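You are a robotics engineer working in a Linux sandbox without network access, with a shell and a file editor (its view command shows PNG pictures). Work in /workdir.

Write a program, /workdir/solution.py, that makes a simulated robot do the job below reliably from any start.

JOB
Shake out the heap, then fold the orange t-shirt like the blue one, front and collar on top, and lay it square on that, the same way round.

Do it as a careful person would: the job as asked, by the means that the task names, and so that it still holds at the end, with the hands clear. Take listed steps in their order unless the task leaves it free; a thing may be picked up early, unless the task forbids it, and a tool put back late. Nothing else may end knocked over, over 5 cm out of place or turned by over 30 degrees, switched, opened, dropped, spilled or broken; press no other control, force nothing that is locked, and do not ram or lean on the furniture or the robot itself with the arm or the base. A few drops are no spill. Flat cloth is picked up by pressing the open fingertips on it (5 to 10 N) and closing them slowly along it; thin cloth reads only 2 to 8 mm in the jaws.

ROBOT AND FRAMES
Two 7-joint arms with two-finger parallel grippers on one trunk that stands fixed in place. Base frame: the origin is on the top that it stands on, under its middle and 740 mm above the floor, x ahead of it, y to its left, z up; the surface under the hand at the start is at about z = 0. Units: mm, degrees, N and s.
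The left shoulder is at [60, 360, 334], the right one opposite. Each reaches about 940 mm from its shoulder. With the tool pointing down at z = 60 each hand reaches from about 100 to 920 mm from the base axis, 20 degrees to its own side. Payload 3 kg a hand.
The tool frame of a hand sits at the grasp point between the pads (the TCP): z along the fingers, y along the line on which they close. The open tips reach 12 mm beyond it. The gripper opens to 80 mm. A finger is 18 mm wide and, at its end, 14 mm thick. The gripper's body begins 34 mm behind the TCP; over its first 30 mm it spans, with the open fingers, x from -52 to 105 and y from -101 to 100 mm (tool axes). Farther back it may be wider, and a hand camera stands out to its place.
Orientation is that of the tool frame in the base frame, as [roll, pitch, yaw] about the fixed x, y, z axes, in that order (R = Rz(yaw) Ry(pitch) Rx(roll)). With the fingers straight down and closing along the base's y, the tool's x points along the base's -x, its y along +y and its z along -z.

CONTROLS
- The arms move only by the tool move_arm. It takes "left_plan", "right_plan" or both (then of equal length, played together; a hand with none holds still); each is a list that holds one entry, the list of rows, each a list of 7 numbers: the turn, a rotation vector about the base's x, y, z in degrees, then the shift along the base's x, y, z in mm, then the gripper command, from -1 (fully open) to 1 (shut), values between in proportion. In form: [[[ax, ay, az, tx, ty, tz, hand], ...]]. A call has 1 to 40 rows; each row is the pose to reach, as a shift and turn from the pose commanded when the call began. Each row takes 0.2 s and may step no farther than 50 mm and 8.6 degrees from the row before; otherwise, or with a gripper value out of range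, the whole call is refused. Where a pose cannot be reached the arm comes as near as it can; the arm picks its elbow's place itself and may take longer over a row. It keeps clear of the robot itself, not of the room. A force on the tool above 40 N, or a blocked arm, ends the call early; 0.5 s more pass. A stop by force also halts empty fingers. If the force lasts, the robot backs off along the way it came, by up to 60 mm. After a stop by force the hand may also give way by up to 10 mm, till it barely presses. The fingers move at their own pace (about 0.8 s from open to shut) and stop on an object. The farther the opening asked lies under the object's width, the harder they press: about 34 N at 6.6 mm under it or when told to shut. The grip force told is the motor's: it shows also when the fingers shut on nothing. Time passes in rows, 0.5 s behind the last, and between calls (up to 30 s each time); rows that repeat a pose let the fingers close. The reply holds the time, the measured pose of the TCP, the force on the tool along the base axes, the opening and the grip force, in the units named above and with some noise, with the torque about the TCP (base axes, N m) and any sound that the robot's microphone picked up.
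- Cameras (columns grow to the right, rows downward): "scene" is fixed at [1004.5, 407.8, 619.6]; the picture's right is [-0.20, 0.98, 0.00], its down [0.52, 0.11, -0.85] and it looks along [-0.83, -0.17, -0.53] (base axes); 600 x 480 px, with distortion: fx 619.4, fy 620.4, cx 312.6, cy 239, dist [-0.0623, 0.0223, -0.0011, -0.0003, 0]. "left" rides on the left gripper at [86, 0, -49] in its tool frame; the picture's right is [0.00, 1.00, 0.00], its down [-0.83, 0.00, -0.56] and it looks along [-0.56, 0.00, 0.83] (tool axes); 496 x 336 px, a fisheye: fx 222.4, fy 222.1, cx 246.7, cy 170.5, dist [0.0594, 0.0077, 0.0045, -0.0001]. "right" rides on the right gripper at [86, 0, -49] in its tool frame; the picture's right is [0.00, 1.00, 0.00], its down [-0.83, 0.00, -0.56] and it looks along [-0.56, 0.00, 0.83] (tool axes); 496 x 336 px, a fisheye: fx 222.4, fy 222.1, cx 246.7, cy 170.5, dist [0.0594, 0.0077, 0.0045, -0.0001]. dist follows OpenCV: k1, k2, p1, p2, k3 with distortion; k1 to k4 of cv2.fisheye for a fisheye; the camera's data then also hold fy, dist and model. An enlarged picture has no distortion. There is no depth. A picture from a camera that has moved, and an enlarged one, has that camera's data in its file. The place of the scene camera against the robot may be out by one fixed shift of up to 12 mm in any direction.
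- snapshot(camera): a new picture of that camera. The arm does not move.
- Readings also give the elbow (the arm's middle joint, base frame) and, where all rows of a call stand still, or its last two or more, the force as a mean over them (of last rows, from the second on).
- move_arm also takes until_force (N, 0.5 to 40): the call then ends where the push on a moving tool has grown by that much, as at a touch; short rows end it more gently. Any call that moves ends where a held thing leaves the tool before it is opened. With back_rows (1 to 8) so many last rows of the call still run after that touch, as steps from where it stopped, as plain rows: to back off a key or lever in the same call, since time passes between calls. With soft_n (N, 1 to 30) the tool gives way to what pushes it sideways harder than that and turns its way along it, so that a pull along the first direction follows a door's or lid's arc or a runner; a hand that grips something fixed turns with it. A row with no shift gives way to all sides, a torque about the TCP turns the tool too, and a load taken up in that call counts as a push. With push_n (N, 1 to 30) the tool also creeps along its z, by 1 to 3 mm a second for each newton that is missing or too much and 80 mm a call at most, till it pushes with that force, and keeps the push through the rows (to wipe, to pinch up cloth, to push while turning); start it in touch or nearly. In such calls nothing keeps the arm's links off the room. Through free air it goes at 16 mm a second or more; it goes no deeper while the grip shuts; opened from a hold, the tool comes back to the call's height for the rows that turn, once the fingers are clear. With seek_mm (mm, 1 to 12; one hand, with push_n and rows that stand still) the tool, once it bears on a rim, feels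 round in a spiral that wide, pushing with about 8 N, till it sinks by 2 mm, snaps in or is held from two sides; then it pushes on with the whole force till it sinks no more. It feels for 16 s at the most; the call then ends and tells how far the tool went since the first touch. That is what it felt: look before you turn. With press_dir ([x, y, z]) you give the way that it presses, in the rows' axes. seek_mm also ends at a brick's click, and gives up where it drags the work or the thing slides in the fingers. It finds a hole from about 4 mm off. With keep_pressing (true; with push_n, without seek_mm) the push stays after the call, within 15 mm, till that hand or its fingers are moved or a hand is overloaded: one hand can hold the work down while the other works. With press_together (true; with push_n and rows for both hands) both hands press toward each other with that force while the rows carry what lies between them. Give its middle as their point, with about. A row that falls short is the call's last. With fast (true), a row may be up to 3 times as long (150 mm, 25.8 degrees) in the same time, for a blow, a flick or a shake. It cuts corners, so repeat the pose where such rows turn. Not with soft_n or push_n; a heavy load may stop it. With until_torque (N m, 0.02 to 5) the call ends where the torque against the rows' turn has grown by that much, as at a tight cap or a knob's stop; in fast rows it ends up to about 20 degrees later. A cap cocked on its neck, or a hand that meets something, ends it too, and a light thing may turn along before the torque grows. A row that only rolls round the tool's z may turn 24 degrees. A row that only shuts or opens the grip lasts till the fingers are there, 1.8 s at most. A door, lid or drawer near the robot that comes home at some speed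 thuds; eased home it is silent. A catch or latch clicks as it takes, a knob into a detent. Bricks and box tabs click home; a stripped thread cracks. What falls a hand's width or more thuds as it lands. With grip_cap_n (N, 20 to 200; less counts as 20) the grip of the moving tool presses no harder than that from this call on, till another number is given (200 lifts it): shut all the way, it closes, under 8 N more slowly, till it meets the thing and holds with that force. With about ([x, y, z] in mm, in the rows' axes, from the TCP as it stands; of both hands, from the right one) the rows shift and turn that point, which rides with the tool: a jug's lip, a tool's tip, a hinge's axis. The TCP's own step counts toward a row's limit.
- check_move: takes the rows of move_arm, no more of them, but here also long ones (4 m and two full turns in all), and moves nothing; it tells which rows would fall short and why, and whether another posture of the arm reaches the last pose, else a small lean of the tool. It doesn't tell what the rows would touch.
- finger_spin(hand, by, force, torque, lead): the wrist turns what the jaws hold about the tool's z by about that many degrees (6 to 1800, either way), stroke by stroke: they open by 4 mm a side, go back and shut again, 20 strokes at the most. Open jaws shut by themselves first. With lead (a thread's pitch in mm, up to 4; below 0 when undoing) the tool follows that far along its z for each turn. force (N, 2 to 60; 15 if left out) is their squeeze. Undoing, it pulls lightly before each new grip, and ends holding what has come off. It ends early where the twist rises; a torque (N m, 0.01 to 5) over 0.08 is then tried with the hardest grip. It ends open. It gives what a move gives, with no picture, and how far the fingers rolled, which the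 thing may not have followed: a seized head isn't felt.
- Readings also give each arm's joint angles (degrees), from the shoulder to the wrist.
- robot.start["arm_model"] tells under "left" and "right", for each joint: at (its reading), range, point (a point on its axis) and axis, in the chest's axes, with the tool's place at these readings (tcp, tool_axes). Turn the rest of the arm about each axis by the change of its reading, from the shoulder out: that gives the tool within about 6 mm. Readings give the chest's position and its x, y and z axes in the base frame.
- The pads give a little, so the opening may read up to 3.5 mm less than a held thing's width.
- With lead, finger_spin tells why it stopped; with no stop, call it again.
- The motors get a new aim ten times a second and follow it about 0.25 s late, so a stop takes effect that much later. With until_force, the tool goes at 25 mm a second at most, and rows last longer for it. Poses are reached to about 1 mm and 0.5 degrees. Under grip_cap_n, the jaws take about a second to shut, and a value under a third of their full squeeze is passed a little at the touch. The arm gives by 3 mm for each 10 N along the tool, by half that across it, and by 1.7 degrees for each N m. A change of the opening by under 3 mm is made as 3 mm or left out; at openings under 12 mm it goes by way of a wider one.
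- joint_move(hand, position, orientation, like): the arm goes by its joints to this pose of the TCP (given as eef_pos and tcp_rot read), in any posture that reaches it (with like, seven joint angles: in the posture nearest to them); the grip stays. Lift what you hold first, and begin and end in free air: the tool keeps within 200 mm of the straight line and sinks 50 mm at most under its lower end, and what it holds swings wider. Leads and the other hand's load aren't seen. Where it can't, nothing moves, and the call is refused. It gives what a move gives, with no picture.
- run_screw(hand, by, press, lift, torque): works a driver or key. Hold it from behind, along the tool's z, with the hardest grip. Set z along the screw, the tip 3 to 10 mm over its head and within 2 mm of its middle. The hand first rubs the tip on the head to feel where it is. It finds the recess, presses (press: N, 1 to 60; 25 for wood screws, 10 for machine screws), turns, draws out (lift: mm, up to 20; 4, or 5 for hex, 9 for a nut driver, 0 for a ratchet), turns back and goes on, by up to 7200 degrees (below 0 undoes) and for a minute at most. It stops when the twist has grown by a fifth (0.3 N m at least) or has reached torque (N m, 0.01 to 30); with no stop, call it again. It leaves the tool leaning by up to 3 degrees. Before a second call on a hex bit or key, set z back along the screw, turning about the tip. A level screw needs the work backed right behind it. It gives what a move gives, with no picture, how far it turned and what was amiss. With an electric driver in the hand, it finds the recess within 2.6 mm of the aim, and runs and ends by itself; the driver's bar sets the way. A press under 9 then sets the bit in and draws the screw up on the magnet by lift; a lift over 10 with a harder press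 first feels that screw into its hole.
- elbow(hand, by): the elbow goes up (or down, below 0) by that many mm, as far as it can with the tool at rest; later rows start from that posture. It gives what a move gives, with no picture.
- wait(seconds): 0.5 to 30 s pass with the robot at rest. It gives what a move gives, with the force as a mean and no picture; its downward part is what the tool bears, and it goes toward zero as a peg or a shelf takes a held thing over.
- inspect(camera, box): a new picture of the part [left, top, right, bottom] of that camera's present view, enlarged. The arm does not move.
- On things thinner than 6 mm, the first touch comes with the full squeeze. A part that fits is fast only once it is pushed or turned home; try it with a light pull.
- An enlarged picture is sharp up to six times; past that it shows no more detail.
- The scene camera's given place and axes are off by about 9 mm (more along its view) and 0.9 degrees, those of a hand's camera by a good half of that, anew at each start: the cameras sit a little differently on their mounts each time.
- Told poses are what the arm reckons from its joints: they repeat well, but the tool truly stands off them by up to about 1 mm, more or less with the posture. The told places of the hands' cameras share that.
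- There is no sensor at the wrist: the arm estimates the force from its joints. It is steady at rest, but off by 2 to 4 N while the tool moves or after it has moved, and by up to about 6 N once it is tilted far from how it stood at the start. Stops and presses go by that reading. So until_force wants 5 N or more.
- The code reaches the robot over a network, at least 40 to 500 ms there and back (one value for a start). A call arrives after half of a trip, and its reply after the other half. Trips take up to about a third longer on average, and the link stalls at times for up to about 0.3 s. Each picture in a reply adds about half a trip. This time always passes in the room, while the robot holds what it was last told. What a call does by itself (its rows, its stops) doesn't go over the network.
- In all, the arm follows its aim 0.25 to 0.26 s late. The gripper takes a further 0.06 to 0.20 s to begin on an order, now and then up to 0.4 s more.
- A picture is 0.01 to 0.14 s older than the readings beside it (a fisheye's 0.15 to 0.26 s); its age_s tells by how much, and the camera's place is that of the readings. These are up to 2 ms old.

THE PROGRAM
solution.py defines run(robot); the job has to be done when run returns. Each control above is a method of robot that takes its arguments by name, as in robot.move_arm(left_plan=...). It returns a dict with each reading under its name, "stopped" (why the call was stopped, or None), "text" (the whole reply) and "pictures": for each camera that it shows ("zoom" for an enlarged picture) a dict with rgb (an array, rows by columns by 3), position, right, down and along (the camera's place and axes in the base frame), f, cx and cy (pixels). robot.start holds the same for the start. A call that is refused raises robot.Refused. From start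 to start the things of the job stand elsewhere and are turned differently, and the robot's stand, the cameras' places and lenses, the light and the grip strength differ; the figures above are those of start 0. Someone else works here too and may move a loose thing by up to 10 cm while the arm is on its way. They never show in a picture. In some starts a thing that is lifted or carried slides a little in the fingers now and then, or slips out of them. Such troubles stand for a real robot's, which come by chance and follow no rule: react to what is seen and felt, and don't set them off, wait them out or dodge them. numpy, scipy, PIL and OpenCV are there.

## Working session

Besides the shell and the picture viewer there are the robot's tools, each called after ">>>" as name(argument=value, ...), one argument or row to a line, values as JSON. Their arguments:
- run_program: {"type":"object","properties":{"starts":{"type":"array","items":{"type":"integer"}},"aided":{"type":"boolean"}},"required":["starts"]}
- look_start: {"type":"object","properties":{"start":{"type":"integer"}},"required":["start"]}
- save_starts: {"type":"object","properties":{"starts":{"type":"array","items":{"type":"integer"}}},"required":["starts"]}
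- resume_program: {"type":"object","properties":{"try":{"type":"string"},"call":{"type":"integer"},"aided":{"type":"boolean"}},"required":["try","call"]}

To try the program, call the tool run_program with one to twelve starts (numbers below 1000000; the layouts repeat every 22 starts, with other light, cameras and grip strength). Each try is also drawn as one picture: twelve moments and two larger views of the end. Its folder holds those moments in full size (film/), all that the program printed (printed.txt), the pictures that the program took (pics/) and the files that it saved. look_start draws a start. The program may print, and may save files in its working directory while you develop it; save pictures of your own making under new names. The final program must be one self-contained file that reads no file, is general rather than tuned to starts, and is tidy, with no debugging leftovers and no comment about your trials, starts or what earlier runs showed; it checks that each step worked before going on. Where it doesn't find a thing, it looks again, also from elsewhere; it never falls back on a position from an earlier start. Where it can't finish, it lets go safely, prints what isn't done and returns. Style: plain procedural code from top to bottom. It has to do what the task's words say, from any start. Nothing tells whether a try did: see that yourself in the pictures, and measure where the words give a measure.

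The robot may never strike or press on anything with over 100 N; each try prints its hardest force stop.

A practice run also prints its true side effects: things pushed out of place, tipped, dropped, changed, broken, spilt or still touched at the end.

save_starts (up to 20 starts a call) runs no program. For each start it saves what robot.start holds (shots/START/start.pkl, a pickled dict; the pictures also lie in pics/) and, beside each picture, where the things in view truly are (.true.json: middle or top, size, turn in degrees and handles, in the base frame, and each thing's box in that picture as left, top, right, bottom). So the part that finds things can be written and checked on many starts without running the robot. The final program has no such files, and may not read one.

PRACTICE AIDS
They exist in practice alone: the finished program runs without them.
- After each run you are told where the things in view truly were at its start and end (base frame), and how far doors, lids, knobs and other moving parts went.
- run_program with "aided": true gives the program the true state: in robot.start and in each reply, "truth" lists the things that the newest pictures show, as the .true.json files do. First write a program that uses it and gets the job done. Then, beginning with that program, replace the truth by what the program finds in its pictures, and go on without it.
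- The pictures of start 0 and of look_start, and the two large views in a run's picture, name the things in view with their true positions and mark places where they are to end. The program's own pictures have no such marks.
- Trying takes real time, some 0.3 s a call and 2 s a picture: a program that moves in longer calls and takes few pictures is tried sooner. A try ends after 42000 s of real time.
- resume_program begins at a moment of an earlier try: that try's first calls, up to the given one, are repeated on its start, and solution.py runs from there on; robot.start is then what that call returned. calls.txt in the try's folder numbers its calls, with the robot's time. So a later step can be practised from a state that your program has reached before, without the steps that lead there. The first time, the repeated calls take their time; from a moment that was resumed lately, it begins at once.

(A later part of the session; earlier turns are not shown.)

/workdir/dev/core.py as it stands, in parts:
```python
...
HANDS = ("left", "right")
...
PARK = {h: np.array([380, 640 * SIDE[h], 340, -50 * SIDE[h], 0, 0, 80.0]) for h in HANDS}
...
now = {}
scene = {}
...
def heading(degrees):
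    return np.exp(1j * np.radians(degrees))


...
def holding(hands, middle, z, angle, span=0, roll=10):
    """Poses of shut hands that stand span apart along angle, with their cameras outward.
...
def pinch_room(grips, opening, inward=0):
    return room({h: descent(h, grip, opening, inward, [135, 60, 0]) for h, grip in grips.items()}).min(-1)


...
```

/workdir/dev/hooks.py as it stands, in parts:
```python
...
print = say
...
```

View /tmp/m.png

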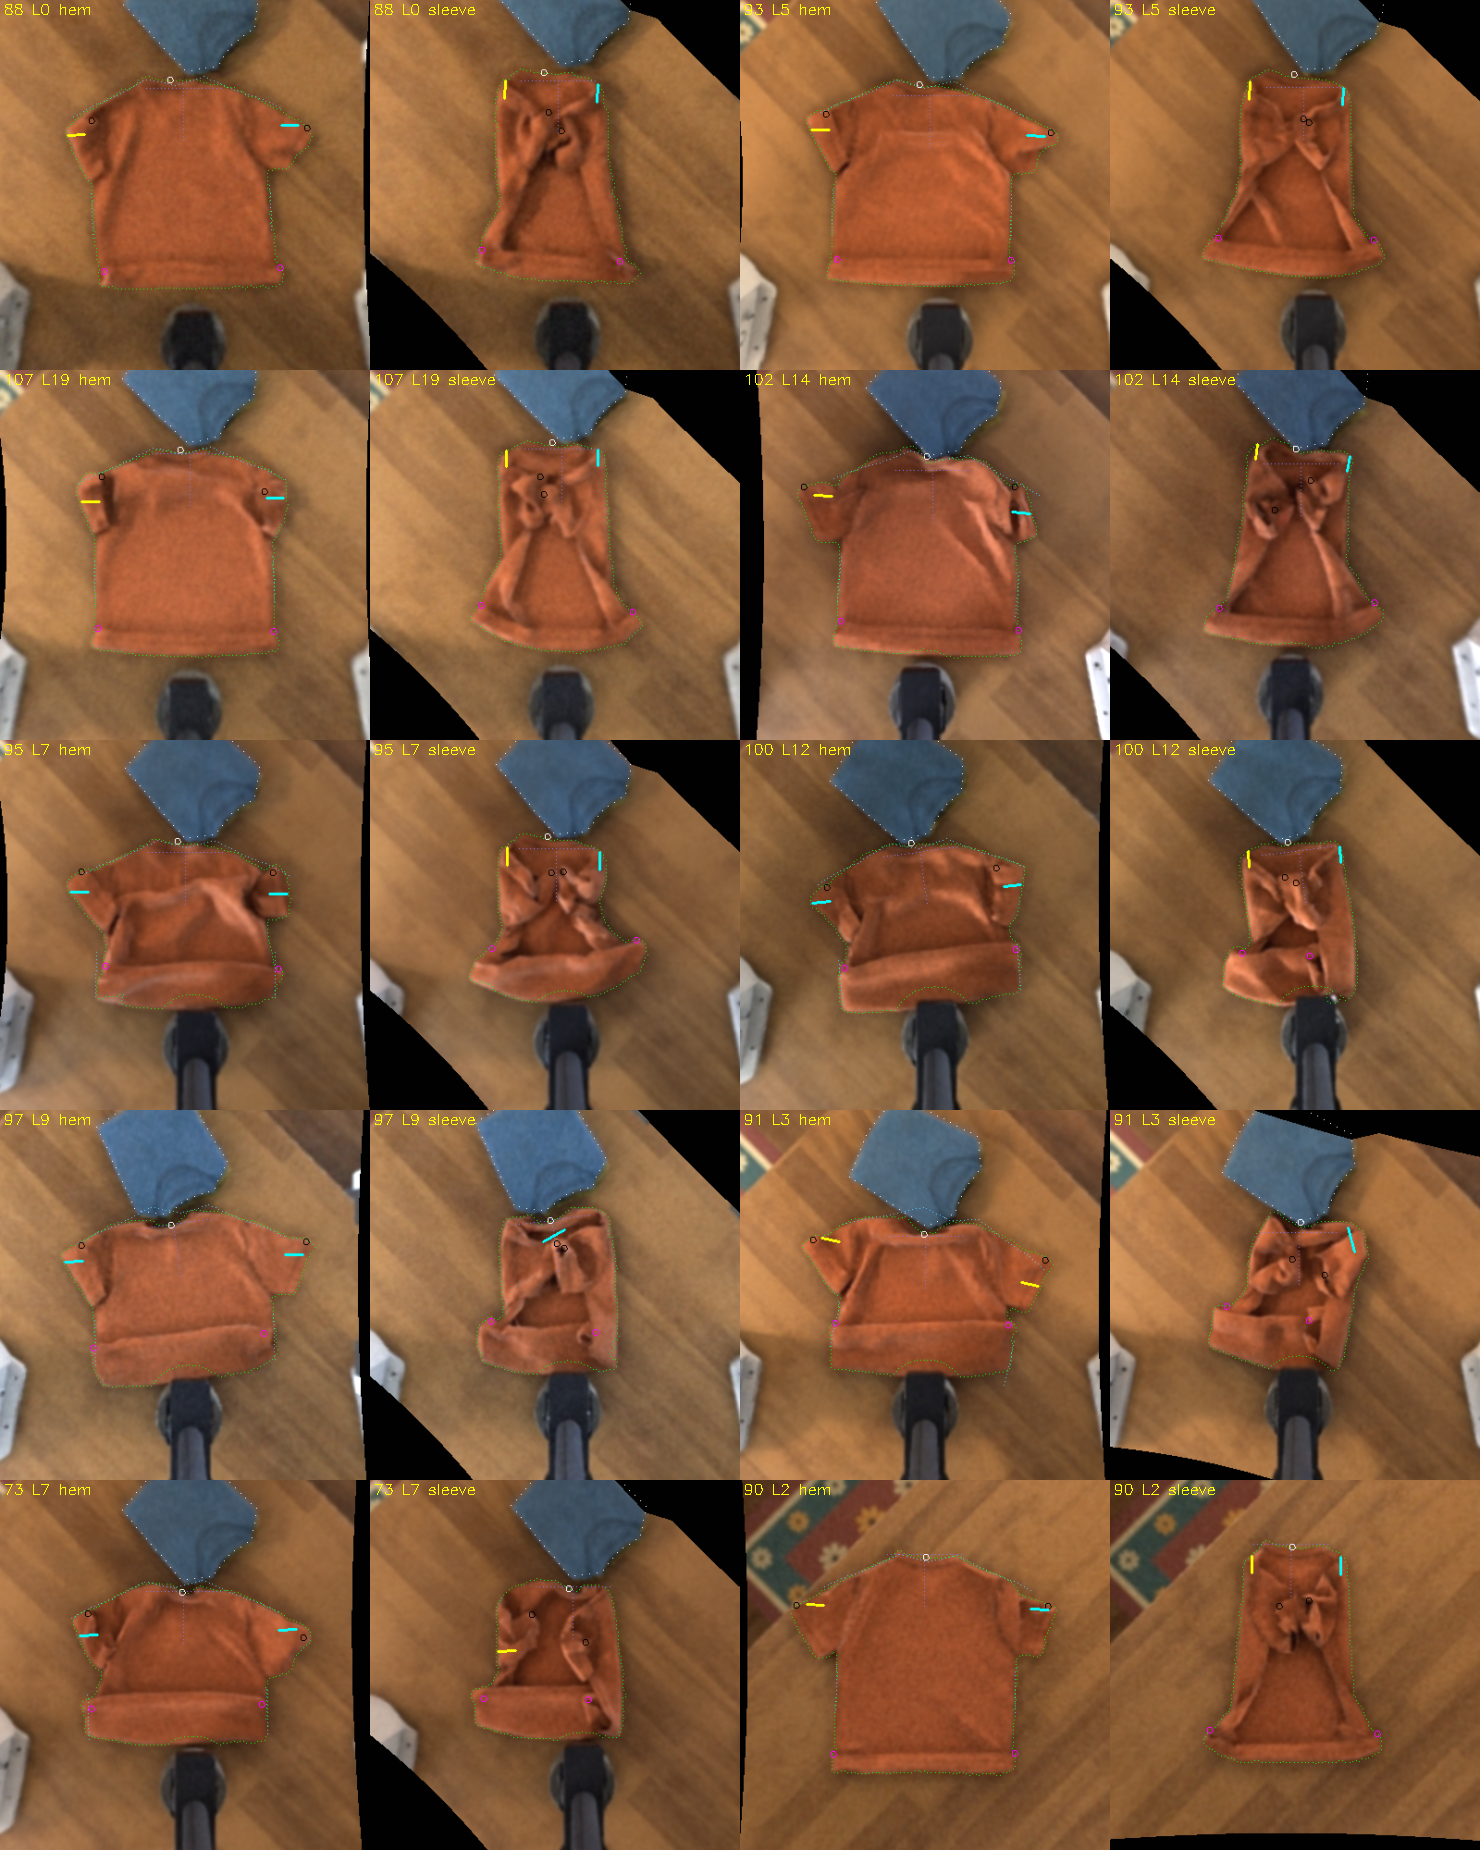

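```bash
cd /workdir && cat > dev/t10.py <<'E'
import sys; sys.path.insert(0,'/workdir/dev')
from core import *
now.update({h: PARK[h].copy() for h in HANDS})
scene.update(pile=(600+0j,heading(-135)), pile_top=41)
for h in HANDS:
  for ang in (0,180,90):
    print(h,'angle',ang,'(left side corner, y>0); rows x, cols y', list(range(40,181,20)))
    for x in range(60,221,20):
        r=[]
        for y in range(40,181,20):
            g=holding([h],x+1j*y,0,ang); r.append(float(pinch_room(g,28,-1j if ang!=90 else 1)))
        print(x,np.round(r).astype(int))
E
python3 dev/t10.py; cat dev/kin.py | head -60
```

```text
left angle 0 (left side corner, y>0); rows x, cols y [40, 60, 80, 100, 120, 140, 160, 180]
60 [ -23  -25  -21  -37  -69 -100 -129 -155]
80 [  -3   -5   -2  -31  -64  -94 -123 -150]
100 [   9   12   10  -23  -55  -86 -115 -141]
120 [  19   20   21  -12  -43  -74 -102 -129]
140 [  22   27   27    2  -29  -59  -87 -114]
160 [ 21  27  29  18 -12 -42 -69 -95]
180 [ 27  27  27  28   7 -22 -49 -74]
200 [ 27  27  27  30  28   0 -26 -50]
220 [ 27  27  27  27  32  24  -1 -24]
left angle 180 (left side corner, y>0); rows x, cols y [40, 60, 80, 100, 120, 140, 160, 180]
60 [ -34  -15   -8  -16  -49  -79 -109 -136]
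80 [ -30  -15    8   -6  -37  -68  -97 -125]
100 [ -24  -12   11    8  -23  -53  -82 -109]
120 [-18  -8  16  24  -7 -36 -64 -90]
140 [ -8   3  24  28  12 -16 -43 -69]
160 [  3  16  29  27  28   6 -20 -44]
180 [ 19  27  27  28  34  31   5 -18]
200 [27 27 27 30 32 31 32 10]
220 [27 27 27 27 32 30 27 29]
left angle 90 (left side corner, y>0); rows x, cols y [40, 60, 80, 100, 120, 140, 160, 180]
60 [-57 -43 -32 -19 -16 -25 -19 -17]
80 [-59 -39 -23 -11 -13 -17 -19 -18]
100 [-56 -37 -17  -5  -3  -8   5 -15]
120 [-45 -29 -11   1  13  11  10 -10]
140 [-30 -17  -1   8  20  21  19  -2]
160 [-13  -2  11  22  29  30  27   8]
180 [ 5 14 26 27 29 27 28 21]
200 [24 27 27 27 27 30 28 29]
220 [27 27 27 27 28 29 28 30]
right angle 0 (left side corner, y>0); rows x, cols y [40, 60, 80, 100, 120, 140, 160, 180]
60 [-45 -47 -46 -42 -36 -27 -16 -25]
80 [-30 -30 -29 -25 -19 -11  -1 -18]
100 [-20 -13 -12  -8  -2   5   9  -9]
120 [-6  4  6  9 15 21 18  0]
140 [ 9 21 22 20 20 22 21  9]
160 [19 22 23 21 21 23 22 18]
180 [23 23 24 22 22 24 23 24]
200 [24 24 20 23 23 20 27 27]
220 [20 20 21 24 27 27 27 27]
right angle 180 (left side corner, y>0); rows x, cols y [40, 60, 80, 100, 120, 140, 160, 180]
60 [-74 -78 -79 -74 -67 -56 -43 -28]
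80 [-59 -62 -62 -58 -51 -42 -30 -23]
100 [-44 -46 -46 -42 -35 -27 -16 -14]
120 [-28 -30 -29 -25 -19 -11  -1  -3]
140 [-12 -13 -12  -9  -3   5  14   9]
160 [ 4  3  5  8 14 21 22 18]
180 [21 20 22 22 22 24 23 24]
200 [24 24 20 23 23 20 27 27]
220 [20 20 21 24 27 27 27 27]
right angle 90 (left side corner, y>0); rows x, cols y [40, 60, 80, 100, 120, 140, 160, 180]
60 [-101  -89  -72  -54  -37  -42  -43  -50]
80 [-89 -78 -63 -46 -29 -30 -31 -45]
100 [-77 -66 -52 -37 -20 -19 -28 -36]
120 [-63 -52 -40 -26 -10  -7 -19 -18]
140 [-49 -38 -27 -14   1   5   1   1]
160 [-34 -23 -12   0  13  17  17  17]
180 [-15  -8   2  13  20  20  20  21]
200 [ 1  8 17 20 20 20 20 21]
220 [17 20 20 20 20 20 27 27]
import numpy as np, pickle
from scipy.spatial.transform import Rotation as Rot
AM=pickle.load(open('/workdir/shots/0/start.pkl','rb'))['arm_model']
def rodr(a,t):
    K=np.array([[0,-a[2],a[1]],[a[2],0,-a[0]],[-a[1],a[0],0]]); return np.eye(3)+np.sin(t)*K+(1-np.cos(t))*K@K
def fk(h,q):
    m=AM[h]; R=np.eye(3); p=np.array([0,0,334.]); P=[];A=[]
    for j in range(7):
        a=np.array(m['axis'][j]);a=a/np.linalg.norm(a); c=np.array(m['point'][j])
        P.append(R@c+p);A.append(R@a)
        r=rodr(a,np.radians(q[j]-m['at'][j])); p=p+R@(c-r@c); R=R@r
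    return R@np.array(m['tcp'])+p, R@np.array(m['tool_axes']).T, np.array(P), np.array(A)
def ik(h,x,R,q,it=30):
    q=np.array(q,float); rg=np.array(AM[h]['range']); mid=rg.mean(1); half=(rg[:,1]-rg[:,0])/2
    for k in range(it):
        t,M,P,A=fk(h,q)
        e=np.r_[(x-t)/300,Rot.from_matrix(R@M.T).as_rotvec()]
        J=np.vstack([np.cross(A,t-P).T/300,A.T])
        s=(q-mid)/half
        w=np.where(np.abs(s)>.995,.02,1)
        Jw=J*w; Ji=Jw.T@np.linalg.inv(Jw@Jw.T+1e-4*np.eye(6))
        g=-.15*s**5*3; g[6]=0; g[2]-=.05*s[2]
        g=g*(k<it-4)
        d=w*(Ji@e)+(np.eye(7)-np.linalg.pinv(J,1e-2)@J)@g
        d=d/max(1,np.abs(d).max()/.3)
        q=np.clip(q+np.degrees(d),rg[:,0],rg[:,1])
    t,M,P,A=fk(h,q)
    return q,np.linalg.norm(x-t),np.degrees(Rot.from_matrix(R@M.T).magnitude()),np.min(np.minimum(q-rg[:,0],rg[:,1]-q))
HB=np.array([[0,y,z,r] for y in (-70,-35,0,35,70) for z,r in((-68,36),)]+[[86,0,-52,27],[50,0,-70,20],[0,0,-120,50],[0,0,-165,52],[0,0,-207,58],[0,0,-245,52],[0,0,-15,12],[0,30,-15,20],[0,-30,-15,20]],float)
def spheres(h,q):
    t,M,P,A=fk(h,q)
    s=[np.c_[t+HB[:,:3]@M.T,HB[:,3]]]
    for a,b,r in((P[3],P[4],66),(P[1],P[2],68)):
        s.append(np.c_[a+(b-a)*np.linspace(0,1,7)[:,None],np.full(7,r)])
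    s.append([[*P[0][:2],z,78] for z in (60,150,240)])
    return np.vstack(s)
def gap(a,b): return (np.linalg.norm(a[:,None,:3]-b[None,:,:3],axis=2)-a[:,None,3]-b[None,:,3]).min()
POLE=np.array([[0,0,z,55 if z<130 else 25] for z in range(30,900,30)],float)
```

```bash
cd /workdir && for s in 158 162 166 169 170; do echo "== $s L$((s%22))"; cut -c1-210 runs/036_start$s/log.txt | grep -v "^   fit" | head -34; done
```

```text
== 158 L4
survey t=17 c=15 (442.81458425967094+285.28846153846155j) ('(626,103)@-140', 43, [700.0, 257.0, 257.0, 528.0], [[-0.2, 7.1, -0.7, -0.1, 0.1, 0.3], [-1.3, -0.2, 4.1, 0.0, -0.1, 0.0]])
   variant {}
   pile (625,108)@-140 []
L1 t=27 c=19 real=42 step=start mid (443,284) area 28 print 969 whole True held []
   pinch t=37 c=23 l[526, 285, 16, -150, 0, 0] op 3.3 [z16.7 F6 3.3]
   laid line (277,-49)@-112 t=48 c=26 l[380, 200, 150, -112, 0, 0] op 3.3
L2 t=52 c=29 real=297 step=line mid (299,45) area 49 print 3475 whole False held ['left']
   pinch t=63 c=33 r[293, -125, 15, 90, 0, 0] op 3.3 [z16.0 F2 3.3]
   laid tips (465,0)@0 t=73 c=36 l[275, 130, 100, -90, 0, 0] op 3.3 r[275, -130, 100, 90, 0, 0] op 3.3
   pile (622,101)@-140 [([629.0, 103.0, 30.0], 130.0), ([628.0, 96.0, 10.0], 128.0)]
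L3 t=78 c=40 real=563 step=tips mid (355,5) area 55 print 1131 whole True held ['left']
   pinch t=89 c=44 r[455, -110, 15, 105, 0, 0] op 4.0 [z16.0 F2 4.0]
   laid tips (465,0)@0 t=98 c=47 l[275, 130, 100, -90, 0, 0] op 3.3 r[275, -130, 100, 90, 0, 0] op 4.0
L4 t=106 c=52 real=777 step=tips mid (371,-9) area 58 print 0 whole True held []
   pinch t=123 c=59 l[412, 117, 15, -85, 0, 0] op 3.0 r[436, -134, 15, 95, 0, 0] op 2.6 [z16.0 F1 3.0] [z16.0 F1 2.6]
   laid hem (480,-15)@0 t=133 c=62 l[290, 113, 156, -90, 0, 0] op 3.0 r[290, -143, 156, 90, 0, 0] op 2.6
   lay10 t=133 c=66 [[[-179, -144, 144], [-179, 138, 124], [-13, 162, 15], [-48, -189, 1], [25, 7, 4], [-121, 2, 39]]] [([[-24, 182, 11], [-198, 144, 112], [-197, -136, 142], [-56, -202, 10]], 155.0, 0.56)] l[2
   peel1 t=136 c=71 [[[-114, -144, 209], [-113, 138, 189], [-12, 163, 14], [-48, -189, 1], [25, 8, 4], [-94, 2, 69]]] [([[-24, 183, 10], [-132, 143, 186], [-131, -172, 10], [-56, -202, 10]], 220.0, 0.42)] l[355
   laid hem (480,-15)@0 t=142 c=73 l[290, 113, 156, -90, 0, 0] op 3.0 r[290, -143, 156, 90, 0, 0] op 2.6
   lay11 t=142 c=77 [[[-180, -144, 144], [-177, 139, 124], [-22, 174, 15], [-67, -167, 1], [46, 9, 4], [-106, 2, 41]]] [([[-36, 190, 11], [-195, 143, 121], [-198, -136, 142], [-4, -138, 7]], 156.0, 0.58)] l[290
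   release t=145 c=78 l[480, 121, 22, -89, 0, 0] op 3.0 r[486, -135, 22, 91, 0, 0] op 2.6
step broken off: no room for the move
   recover t=145 c=78 l[480, 121, 22, -89, 0, 0] op 3.0 r[486, -135, 22, 91, 0, 0] op 2.6 ['[z16.0 F1', '3.0]', '[z16.0 F1', '2.6]']
while letting go: no room for the move
while letting go: no room for the move
   laid line (277,-49)@-112 t=160 c=84 l[380, 200, 150, -112, 0, 0] op 3.0
L5 t=162 c=87 real=1144 step=line mid (314,41) area 49 print 3056 whole False held ['left']
   pinch t=173 c=91 r[262, -130, 15, 90, 0, 0] op 3.6 [z16.1 F1 3.6]
   laid tips (465,0)@0 t=182 c=94 l[275, 130, 100, -90, 0, 0] op 3.0 r[275, -130, 100, 90, 0, 0] op 3.6
L6 t=187 c=98 real=1346 step=tips mid (348,21) area 49 print 1131 whole True held ['left']
L7 t=197 c=103 real=1373 step=tips mid (349,19) area 49 print 950 whole True held []
   pinch t=208 c=107 l[451, 122, 15, -120, 0, 0] op 3.3 [z16.3 F2 3.3]
   laid line (277,-49)@-112 t=217 c=110 l[380, 200, 150, -112, 0, 0] op 3.3
L8 t=221 c=113 real=1543 step=line mid (321,29) area 47 print 0 whole False held ['left']
== 162 L8
survey t=21 c=15 (363.04628999319266+368.0116859541638j) ('(545,167)@-129', 40, [648.0, 257.0, 257.0, 427.0], [[2.4, 2.5, -3.6, 0.0, -0.5, 0.1], [-0.6, 3.2, 2.0, 0.7, 0.2, 0.2]])
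   variant {}
   pile (543,169)@-129 []
L1 t=34 c=19 real=44 step=start mid (364,366) area 27 print 912 whole True held []
   pinch t=47 c=23 l[444, 350, 17, -30, 0, 0] op 4.8 [z18.3 F7 4.8]
   laid line (270,-41)@-105 t=58 c=26 l[340, 220, 150, -105, 2, 0] op 4.8
L2 t=62 c=29 real=361 step=line mid (299,173) area 20 print 0 whole False held ['left']
L3 t=70 c=33 real=408 step=line mid (298,176) area 21 print 0 whole False held []
   pinch t=83 c=37 r[267, 92, 15, 90, 0, 0] op 4.4 [z15.8 F0 4.4]
   laid line (300,90)@90 t=94 c=40 r[300, -180, 150, 90, 4, 1] op 4.0
L4 t=98 c=43 real=656 step=line mid (299,-17) area 47 print 0 whole True held ['right']
   pinch t=111 c=47 l[330, 140, 14, -90, 0, 0] op 4.4 [z15.3 F0 4.4]
step broken off: stopped in row 4 (right hand): the arm was blocked; the commanded pose is now the measured one
   recover t=113 c=48 l[320, 142, 178, -88, -1, 0] op 4.4 r[302, -181, 256, 92, 8, 1] op 4.0 ['[z15.3 F0', '4.4]']
   laid line (270,-41)@-105 t=128 c=54 l[340, 220, 150, -105, 2, 0] op 4.4
   pile (541,165)@-129 [([547.0, 167.0, 30.0], 141.0), ([549.0, 157.0, 10.0], 138.0)]
L5 t=130 c=57 real=959 step=line mid (295,67) area 51 print 0 whole False held ['left']
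   pinch t=143 c=61 r[328, -92, 14, 90, 0, 0] op 4.0 [z15.7 F-2 4.0]
   laid tips (436,43)@23 t=153 c=64 l[210, 90, 100, -68, 2, -1] op 4.0 r[310, -150, 100, 112, 0, 0] op 4.0
L6 t=160 c=68 real=1255 step=tips mid (335,7) area 59 print 0 whole True held ['left']
L7 t=173 c=73 real=1306 step=tips mid (334,6) area 59 print 0 whole True held []
   pinch t=193 c=80 l[330, 144, 14, -65, 0, 0] op 4.0 r[438, -84, 15, 115, 0, 0] op 4.4 [z15.6 F1 4.0] [z16.6 F-0 4.4]
   laid hem (420,0)@0 t=202 c=83 l[230, 128, 156, -90, 8, -2] op 4.0 r[230, -128, 156, 90, 8, 2] op 4.4
   lay10 t=202 c=87 [[[-186, -129, 132], [-177, 140, 126], [-43, 202, 5], [-11, -167, 21], [17, 4, 2], [-106, 2, 41]]] [([[-43, 202, 5], [-195, 146, 133], [-198, -139, 138], [-5, -161, 30]], 155.0, 0.58)] l[230
   peel1 t=206 c=92 [[[-118, -128, 197], [-109, 138, 191], [-42, 202, 4], [-9, -164, 15], [20, 4, 3], [-84, 3, 70]]] [([[-42, 202, 4], [-113, 167, 8], [-131, -139, 202], [-9, -164, 15]], 220.0, 0.42)] l[295, 12
   laid hem (420,0)@0 t=215 c=94 l[230, 128, 156, -90, 8, -2] op 4.0 r[230, -128, 156, 90, 8, 2] op 4.4
   lay11 t=215 c=98 [[[-186, -129, 131], [-178, 139, 125], [-74, 162, 1], [-46, -181, 28], [30, 6, 7], [-123, 4, 39]]] [([[-38, 179, 9], [-194, 149, 57], [-198, -140, 138], [-47, -183, 39]], 155.0, 0.58)] l[230
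   release t=221 c=99 l[405, 133, 22, -89, 0, 0] op 4.0 r[409, -123, 22, 91, 0, 0] op 4.4
step broken off: no room for the move
   recover t=221 c=99 l[405, 133, 22, -89, 0, 0] op 4.0 r[409, -123, 22, 91, 0, 0] op 4.4 ['[z15.6 F1', '4.0]', '[z16.6 F-0', '4.4]']
while letting go: no room for the move
while letting go: no room for the move
   laid line (270,-41)@-105 t=240 c=105 l[340, 220, 150, -105, 2, 0] op 4.0
L8 t=243 c=108 real=1828 step=line mid (282,66) area 46 print 731 whole False held ['left']
== 166 L12
survey t=18 c=15 (278.4449404761905+290.33081501831504j) ('(416,56)@-127', 41, [550.0, 257.0, 257.0, 428.0], [[1.3, 0.1, 6.3, 0.3, 0.2, -0.0], [-1.5, -3.8, -3.1, 0.4, -0.5, 0.3]])
   variant {}
   pile (414,58)@-128 []
L1 t=30 c=19 real=39 step=start mid (280,290) area 28 print 931 whole True held []
   pinch t=41 c=23 l[359, 269, 17, -30, 0, 0] op 4.8 [z18.3 F7 4.8]
   laid line (295,-134)@-60 t=53 c=26 l[160, 100, 150, -60, 13, -5] op 4.6
   pile (414,53)@-126 [([415.0, 55.0, 30.0], 143.0), ([418.0, 45.0, 10.0], 140.0)]
L2 t=56 c=29 real=344 step=line mid (158,71) area 44 print 2094 whole True held ['left']
L3 t=64 c=33 real=387 step=line mid (158,73) area 44 print 0 whole True held []
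   pinch t=75 c=37 r[192, -66, 15, 90, 0, 0] op 4.2 [z16.0 F1 4.2]
step broken off: no room for the move
   recover t=78 c=38 l[380, 640, 340, -50, 0, 0] op 33.6 r[195, 51, 535, 120, 6, 2] op 4.2 ['[z16.0 F1', '4.2]']
step broken off: no room for the move
   recover t=81 c=40 l[380, 640, 340, -50, 0, 0] op 33.6 r[195, 51, 535, 120, 6, 2] op 4.2 ['[z16.0 F1', '4.2]']
L4 t=94 c=46 real=614 step=lineX mid (181,75) area 23 print 0 whole True held []
   pinch t=105 c=50 l[246, 47, 21, -45, 0, 0] op 3.9 [z22.6 F6 STOP 3.9]
   laid line (295,-134)@-60 t=116 c=53 l[160, 100, 150, -60, 13, -5] op 3.8
L5 t=119 c=56 real=837 step=line mid (144,106) area 24 print 2400 whole True held ['left']
L6 t=128 c=60 real=878 step=line mid (136,109) area 26 print 1844 whole True held []
   wrist off right [182.0, 32.0, 17.0, 135.0, 8.0, -8.0, 40.0] [63.9, 23.2, 13.8, 148.2, 58.6, 5.6, -117.0]
   pinch t=139 c=64 r[182, 32, 17, 135, 8, -8] op 3.6 [z17.8 F3 3.6]
step broken off: no room for the move
   recover t=141 c=65 l[380, 640, 340, -50, 0, 0] op 33.8 r[195, 51, 535, 120, 6, 2] op 3.4 ['[z17.8 F3', '3.6]']
   pile (411,56)@-128 []
L7 t=154 c=71 real=1009 step=lineX mid (183,56) area 23 print 38 whole True held []
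   pinch t=165 c=75 l[238, 112, 16, -120, 0, 0] op 6.0 [z17.7 F8 6.0]
   laid line (295,-134)@-60 t=177 c=78 l[160, 100, 150, -60, 13, -5] op 5.0
   pile (414,53)@-126 [([415.0, 55.0, 30.0], 143.0), ([418.0, 45.0, 10.0], 140.0)]
L8 t=180 c=81 real=1201 step=line mid (206,13) area 45 print 475 whole True held ['left']
L9 t=188 c=85 real=1235 step=line mid (212,6) area 42 print 0 whole True held []
   pinch t=199 c=89 r[238, -125, 14, 90, 0, 0] op 3.4 [z15.7 F2 3.4]
step broken off: no room for the move
   recover t=202 c=90 l[380, 640, 340, -50, 0, 0] op 33.9 r[195, 51, 535, 120, 6, 2] op 3.4 ['[z15.7 F2', '3.4]']
L10 t=220 c=96 real=1444 step=lineX mid (167,86) area 24 print 0 whole True held []
== 169 L15
survey t=17 c=15 (303.217000691085+313.33621285418104j) ('(463,74)@-138', 41, [598.0, 255.0, 260.0, 431.0], [[3.3, 6.1, -1.2, -0.4, -0.3, 0.1], [2.1, 4.7, 0.7, -0.4, 0.1, -0.0]])
   variant {}
   pile (463,74)@-138 []
L1 t=29 c=19 real=44 step=start mid (305,312) area 27 print 700 whole True held []
   pinch t=40 c=23 l[383, 291, 18, -30, 0, 0] op 5.8 [z18.7 F9 5.8]
   laid line (205,6)@-120 t=51 c=26 l[340, 240, 150, -120, 4, -1] op 4.1
L2 t=55 c=29 real=347 step=line mid (273,188) area 22 print 0 whole False held ['left']
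L3 t=67 c=33 real=447 step=line mid (271,190) area 23 print 0 whole False held []
   pinch t=78 c=37 r[194, 118, 16, 75, 2, 8] op 4.1 [z16.7 F2 4.1]
   laid line (265,68)@98 t=87 c=40 r[300, -200, 150, 98, 8, 2] op 4.1
L4 t=90 c=43 real=690 step=line mid (276,-43) area 44 print 0 whole False held ['right']
   pinch t=102 c=47 l[233, 120, 14, -90, 0, 0] op 3.9 [z15.4 F2 3.9]
step broken off: stopped in row 6 (right hand): the arm was blocked (forearm on something outside); the commanded pose is now the measured one
   recover t=104 c=48 l[216, 118, 315, -81, 16, -5] op 3.7 r[323, -200, 345, 105, 12, 2] op 4.1 ['[z15.4 F2', '3.9]']
   laid line (205,6)@-120 t=117 c=54 l[340, 240, 150, -120, 4, -1] op 3.5
L5 t=120 c=57 real=912 step=line mid (256,76) area 44 print 3162 whole False held ['left']
   pinch t=131 c=61 r[173, -64, 15, 90, 0, 0] op 4.6 [z16.4 F4 4.6]
   laid tips (350,13)@38 t=140 c=64 l[136, 13, 120, -52, 20, -9] op 3.2 r[294, -193, 120, 128, 10, 2] op 4.4
L6 t=154 c=69 real=1208 step=tips mid (250,-74) area 37 print 1081 whole True held ['left']
step broken off: the shirt is out of reach
   recover t=154 c=69 l[136, 13, 120, -52, 20, -9] op 3.2 r[306, -32, 442, 120, -11, 19] op 34.3 ['[z16.4 F4', '4.6]']
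L7 t=169 c=76 real=1250 step=tipsX mid (244,-66) area 38 print 600 whole True held []
   pinch t=180 c=80 r[314, -203, 21, 90, 0, 0] op 13.3 [z21.4 F7 STOP 13.3 STOP]
   laid line (265,68)@98 t=190 c=83 r[300, -200, 150, 98, 8, 2] op 6.7
L8 t=194 c=86 real=1511 step=line mid (265,-73) area 43 print 6 whole False held ['right']
L9 t=201 c=90 real=1551 step=line mid (263,-61) area 40 print 0 whole True held []
   pinch t=212 c=94 l[204, 74, 14, -75, 0, 0] op 3.7 [z15.2 F3 3.7]
   laid line (205,6)@-120 t=222 c=97 l[340, 240, 150, -120, 4, -1] op 3.2
L10 t=226 c=100 real=1699 step=line mid (251,70) area 41 print 3281 whole False held ['left']
   pinch t=237 c=104 r[181, -63, 14, 75, 0, 0] op 3.9 [z15.5 F4 3.9]
   laid tips (350,13)@38 t=246 c=107 l[136, 13, 120, -52, 20, -9] op 3.2 r[294, -193, 120, 128, 10, 2] op 3.7
L11 t=256 c=112 real=1961 step=tips mid (253,-79) area 36 print 1762 whole True held ['left']
step broken off: the shirt is out of reach
   recover t=256 c=112 l[136, 13, 120, -52, 20, -9] op 3.2 r[306, -31, 443, 120, -11, 19] op 33.6 ['[z15.5 F4', '3.9]']
== 170 L16
survey t=17 c=15 (475.54202056325437+287.02112203844433j) ('(605,86)@-150', 42, [748.0, 257.0, 257.0, 525.0], [[4.3, 3.2, -1.7, -0.2, -0.4, 0.0], [7.1, -3.2, 3.1, 0.2, 0.4, 0.3]])
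   variant {}
step broken off: stopped (right hand): the force on the tool passed its limit at 70 N (the readings are from after the stop); the commanded pose is now the measured one
   recover t=25 c=16 l[472, 217, 434, -165, -29, -8] op 80.1 r[408, -609, 348, 60, 0, 3] op 80.1 
step broken off: stopped (right hand): the force on the tool passed its limit at 54 N (the readings are from after the stop); the commanded pose is now the measured one
   recover t=27 c=18 l[472, 217, 434, -165, -29, -8] op 80.1 r[408, -612, 347, 59, 1, 3] op 80.1 
step broken off: stopped (right hand): the force on the tool passed its limit at 50 N (the readings are from after the stop); the commanded pose is now the measured one
   recover t=29 c=20 l[472, 217, 434, -165, -29, -8] op 80.1 r[408, -614, 347, 58, 2, 4] op 80.1 
step broken off: stopped (right hand): the force on the tool passed its limit at 48 N (the readings are from after the stop); the commanded pose is now the measured one
   recover t=31 c=22 l[472, 217, 434, -165, -29, -8] op 80.1 r[408, -615, 346, 58, 2, 4] op 80.1 
step broken off: stopped (right hand): the force on the tool passed its limit at 50 N (the readings are from after the stop); the commanded pose is now the measured one
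   recover t=33 c=24 l[472, 217, 434, -165, -29, -8] op 80.1 r[408, -615, 346, 57, 3, 4] op 80.1 
step broken off: stopped (right hand): the force on the tool passed its limit at 68 N (the readings are from after the stop); the commanded pose is now the measured one
   recover t=35 c=26 l[472, 217, 434, -165, -29, -8] op 80.1 r[408, -616, 346, 57, 4, 5] op 80.1 
step broken off: stopped (right hand): the force on the tool passed its limit at 59 N (the readings are from after the stop); the commanded pose is now the measured one
   recover t=37 c=28 l[472, 216, 434, -165, -29, -8] op 80.1 r[408, -617, 346, 56, 5, 5] op 80.1 
step broken off: stopped (right hand): the force on the tool passed its limit at 48 N (the readings are from after the stop); the commanded pose is now the measured one
   recover t=39 c=30 l[472, 216, 434, -165, -29, -8] op 80.1 r[408, -617, 346, 56, 4, 4] op 80.1 
step broken off: stopped (right hand): the force on the tool passed its limit at 52 N (the readings are from after the stop); the commanded pose is now the measured one
   recover t=41 c=32 l[472, 216, 434, -165, -29, -8] op 80.1 r[408, -617, 346, 56, 4, 4] op 80.1 
step broken off: stopped (right hand): the force on the tool passed its limit at 69 N (the readings are from after the stop); the commanded pose is now the measured one
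   recover t=43 c=34 l[472, 216, 433, -165, -29, -8] op 80.1 r[408, -618, 346, 56, 5, 5] op 80.1 
step broken off: stopped (right hand): the force on the tool passed its limit at 60 N (the readings are from after the stop); the commanded pose is now the measured one
   recover t=45 c=36 l[472, 215, 433, -165, -29, -8] op 80.1 r[408, -618, 347, 55, 5, 5] op 80.1 
step broken off: stopped (right hand): the force on the tool passed its limit at 53 N (the readings are from after the stop); the commanded pose is now the measured one
   recover t=48 c=38 l[472, 215, 433, -165, -29, -8] op 80.1 r[408, -618, 347, 55, 5, 5] op 80.1 
step broken off: stopped (right hand): the force on the tool passed its limit at 50 N (the readings are from after the stop); the commanded pose is now the measured one
   recover t=50 c=40 l[472, 214, 433, -165, -29, -8] op 80.1 r[409, -618, 347, 55, 5, 4] op 80.1 
step broken off: stopped (right hand): the force on the tool passed its limit at 49 N (the readings are from after the stop); the commanded pose is now the measured one
   recover t=52 c=42 l[472, 214, 433, -165, -29, -8] op 80.1 r[409, -618, 348, 55, 4, 4] op 80.1 
step broken off: stopped (right hand): the force on the tool passed its limit at 50 N (the readings are from after the stop); the commanded pose is now the measured one
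   recover t=54 c=44 l[472, 214, 433, -165, -29, -8] op 80.1 r[409, -618, 348, 56, 5, 5] op 80.1 
step broken off: stopped (right hand): the force on the tool passed its limit at 69 N (the readings are from after the stop); the commanded pose is now the measured one
   recover t=56 c=46 l[472, 214, 432, -165, -29, -8] op 80.1 r[408, -618, 348, 56, 5, 5] op 80.1 
```

```bash
cd /workdir && for d in runs/034_*; do echo "$d $(grep variant $d/log.txt) $(grep -E '   pinch.* l\[.* r\[' $d/log.txt | tail -1 | cut -c1-130)"; done; grep -E "^(INSET|GATHER|TWIST|FOLD_LINE)" -r dev/parts_v2 runs/034_start88/solution.py; python3 fold.py 034 88,93,107,102,95,89,90 300
```

```text
runs/034_start100    variant {'GATHER': 0, 'TWIST': 28, 'INSET': 25}    pinch t=369 c=145 l[252, 105, 16, -92, 0, 0] op 3.4 r[247, -47, 15, 88, 0, 0] op 1.6 [z16.7 F5 3.4] [z16.6 F6 1.6]
runs/034_start102    variant {'GATHER': 0, 'TWIST': 28, 'INSET': 25}    pinch t=211 c=98 l[367, 59, 15, -98, 1, 5] op 2.4 r[347, -91, 16, 82, 0, 0] op 3.1 [z16.5 F2 2.4] [z17.6 F6 3.1]
runs/034_start107    variant {'GATHER': 22, 'TWIST': 0, 'INSET': 25}    pinch t=208 c=94 l[372, 90, 16, -89, 0, 3] op 1.8 r[374, -59, 16, 91, 0, -6] op 3.7 [z17.8 F5 1.1] [z17.6 F4 1.8] [z17.4 F1 3.7
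runs/034_start318    variant {'GATHER': 22, 'TWIST': 0, 'INSET': 25}    pinch t=323 c=146 l[565, 38, 17, -95, 1, 10] op 4.9 r[552, -116, 17, 85, -1, -10] op 2.3 [z17.9 F3 4.9] [z18.1 F4 2.3]
runs/034_start88    variant {'GATHER': 22, 'TWIST': 0, 'INSET': 31}    pinch t=208 c=94 l[371, 102, 16, -92, 0, 2] op 3.0 r[366, -48, 16, 88, 0, -6] op 3.7 [z16.9 F4 3.0] [z17.1 F3 3.7]
runs/034_start89    variant {'GATHER': 22, 'TWIST': 0, 'INSET': 31}    pinch t=320 c=131 l[434, -51, 16, -112, 4, 9] op 4.4 r[379, -186, 16, 68, 0, 0] op 2.4 [z16.9 F4 4.4] [z17.3 F4 2.4]
runs/034_start90    variant {'GATHER': 0, 'TWIST': 28, 'INSET': 31}    pinch t=224 c=97 l[583, 33, 16, -91, 0, 10] op 3.2 r[581, -111, 15, 89, 0, -10] op 2.2 [z17.6 F4 3.2] [z17.1 F2 1.0] [z17.1 F2 
runs/034_start91    variant {'GATHER': 22, 'TWIST': 0, 'INSET': 31}    pinch t=144 c=64 l[225, 119, 14, -85, 0, 0] op 3.6 r[247, -123, 15, 95, 0, 0] op 4.0 [z15.7 F4 3.6] [z16.1 F2 4.0]
runs/034_start92    variant {'GATHER': 0, 'TWIST': 28, 'INSET': 25}    pinch t=128 c=59 l[430, 144, 14, -84, 0, 0] op 3.5 r[454, -99, 15, 96, 0, 0] op 3.6 [z15.6 F2 3.5] [z15.8 F1 3.6]
runs/034_start93    variant {'GATHER': 0, 'TWIST': 28, 'INSET': 31}    pinch t=220 c=91 l[361, 103, 15, -94, 0, 1] op 3.8 r[351, -48, 16, 86, 0, -5] op 3.0 [z16.6 F4 3.8] [z17.2 F3 3.0]
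runs/034_start95    variant {'GATHER': 0, 'TWIST': 28, 'INSET': 31}    pinch t=205 c=91 l[273, 95, 16, -93, 0, 0] op 4.1 r[266, -55, 15, 87, 0, 0] op 3.8 [z17.2 F5 4.1] [z16.5 F2 3.8]
runs/034_start97    variant {'GATHER': 22, 'TWIST': 0, 'INSET': 25}    pinch t=128 c=59 l[241, 97, 14, -81, 0, 0] op 4.2 r[281, -142, 15, 99, 0, 0] op 3.5 [z15.2 F2 4.2] [z16.0 F1 3.5]
dev/parts_v2/1_head.py:FOLD_LINE = 88
dev/parts_v2/1_head.py:GATHER, TWIST, INSET = 22, 0, 31
runs/034_start88/solution.py:FOLD_LINE = 88
runs/034_start88/solution.py:GATHER, TWIST, INSET = 22, 0, 31
```

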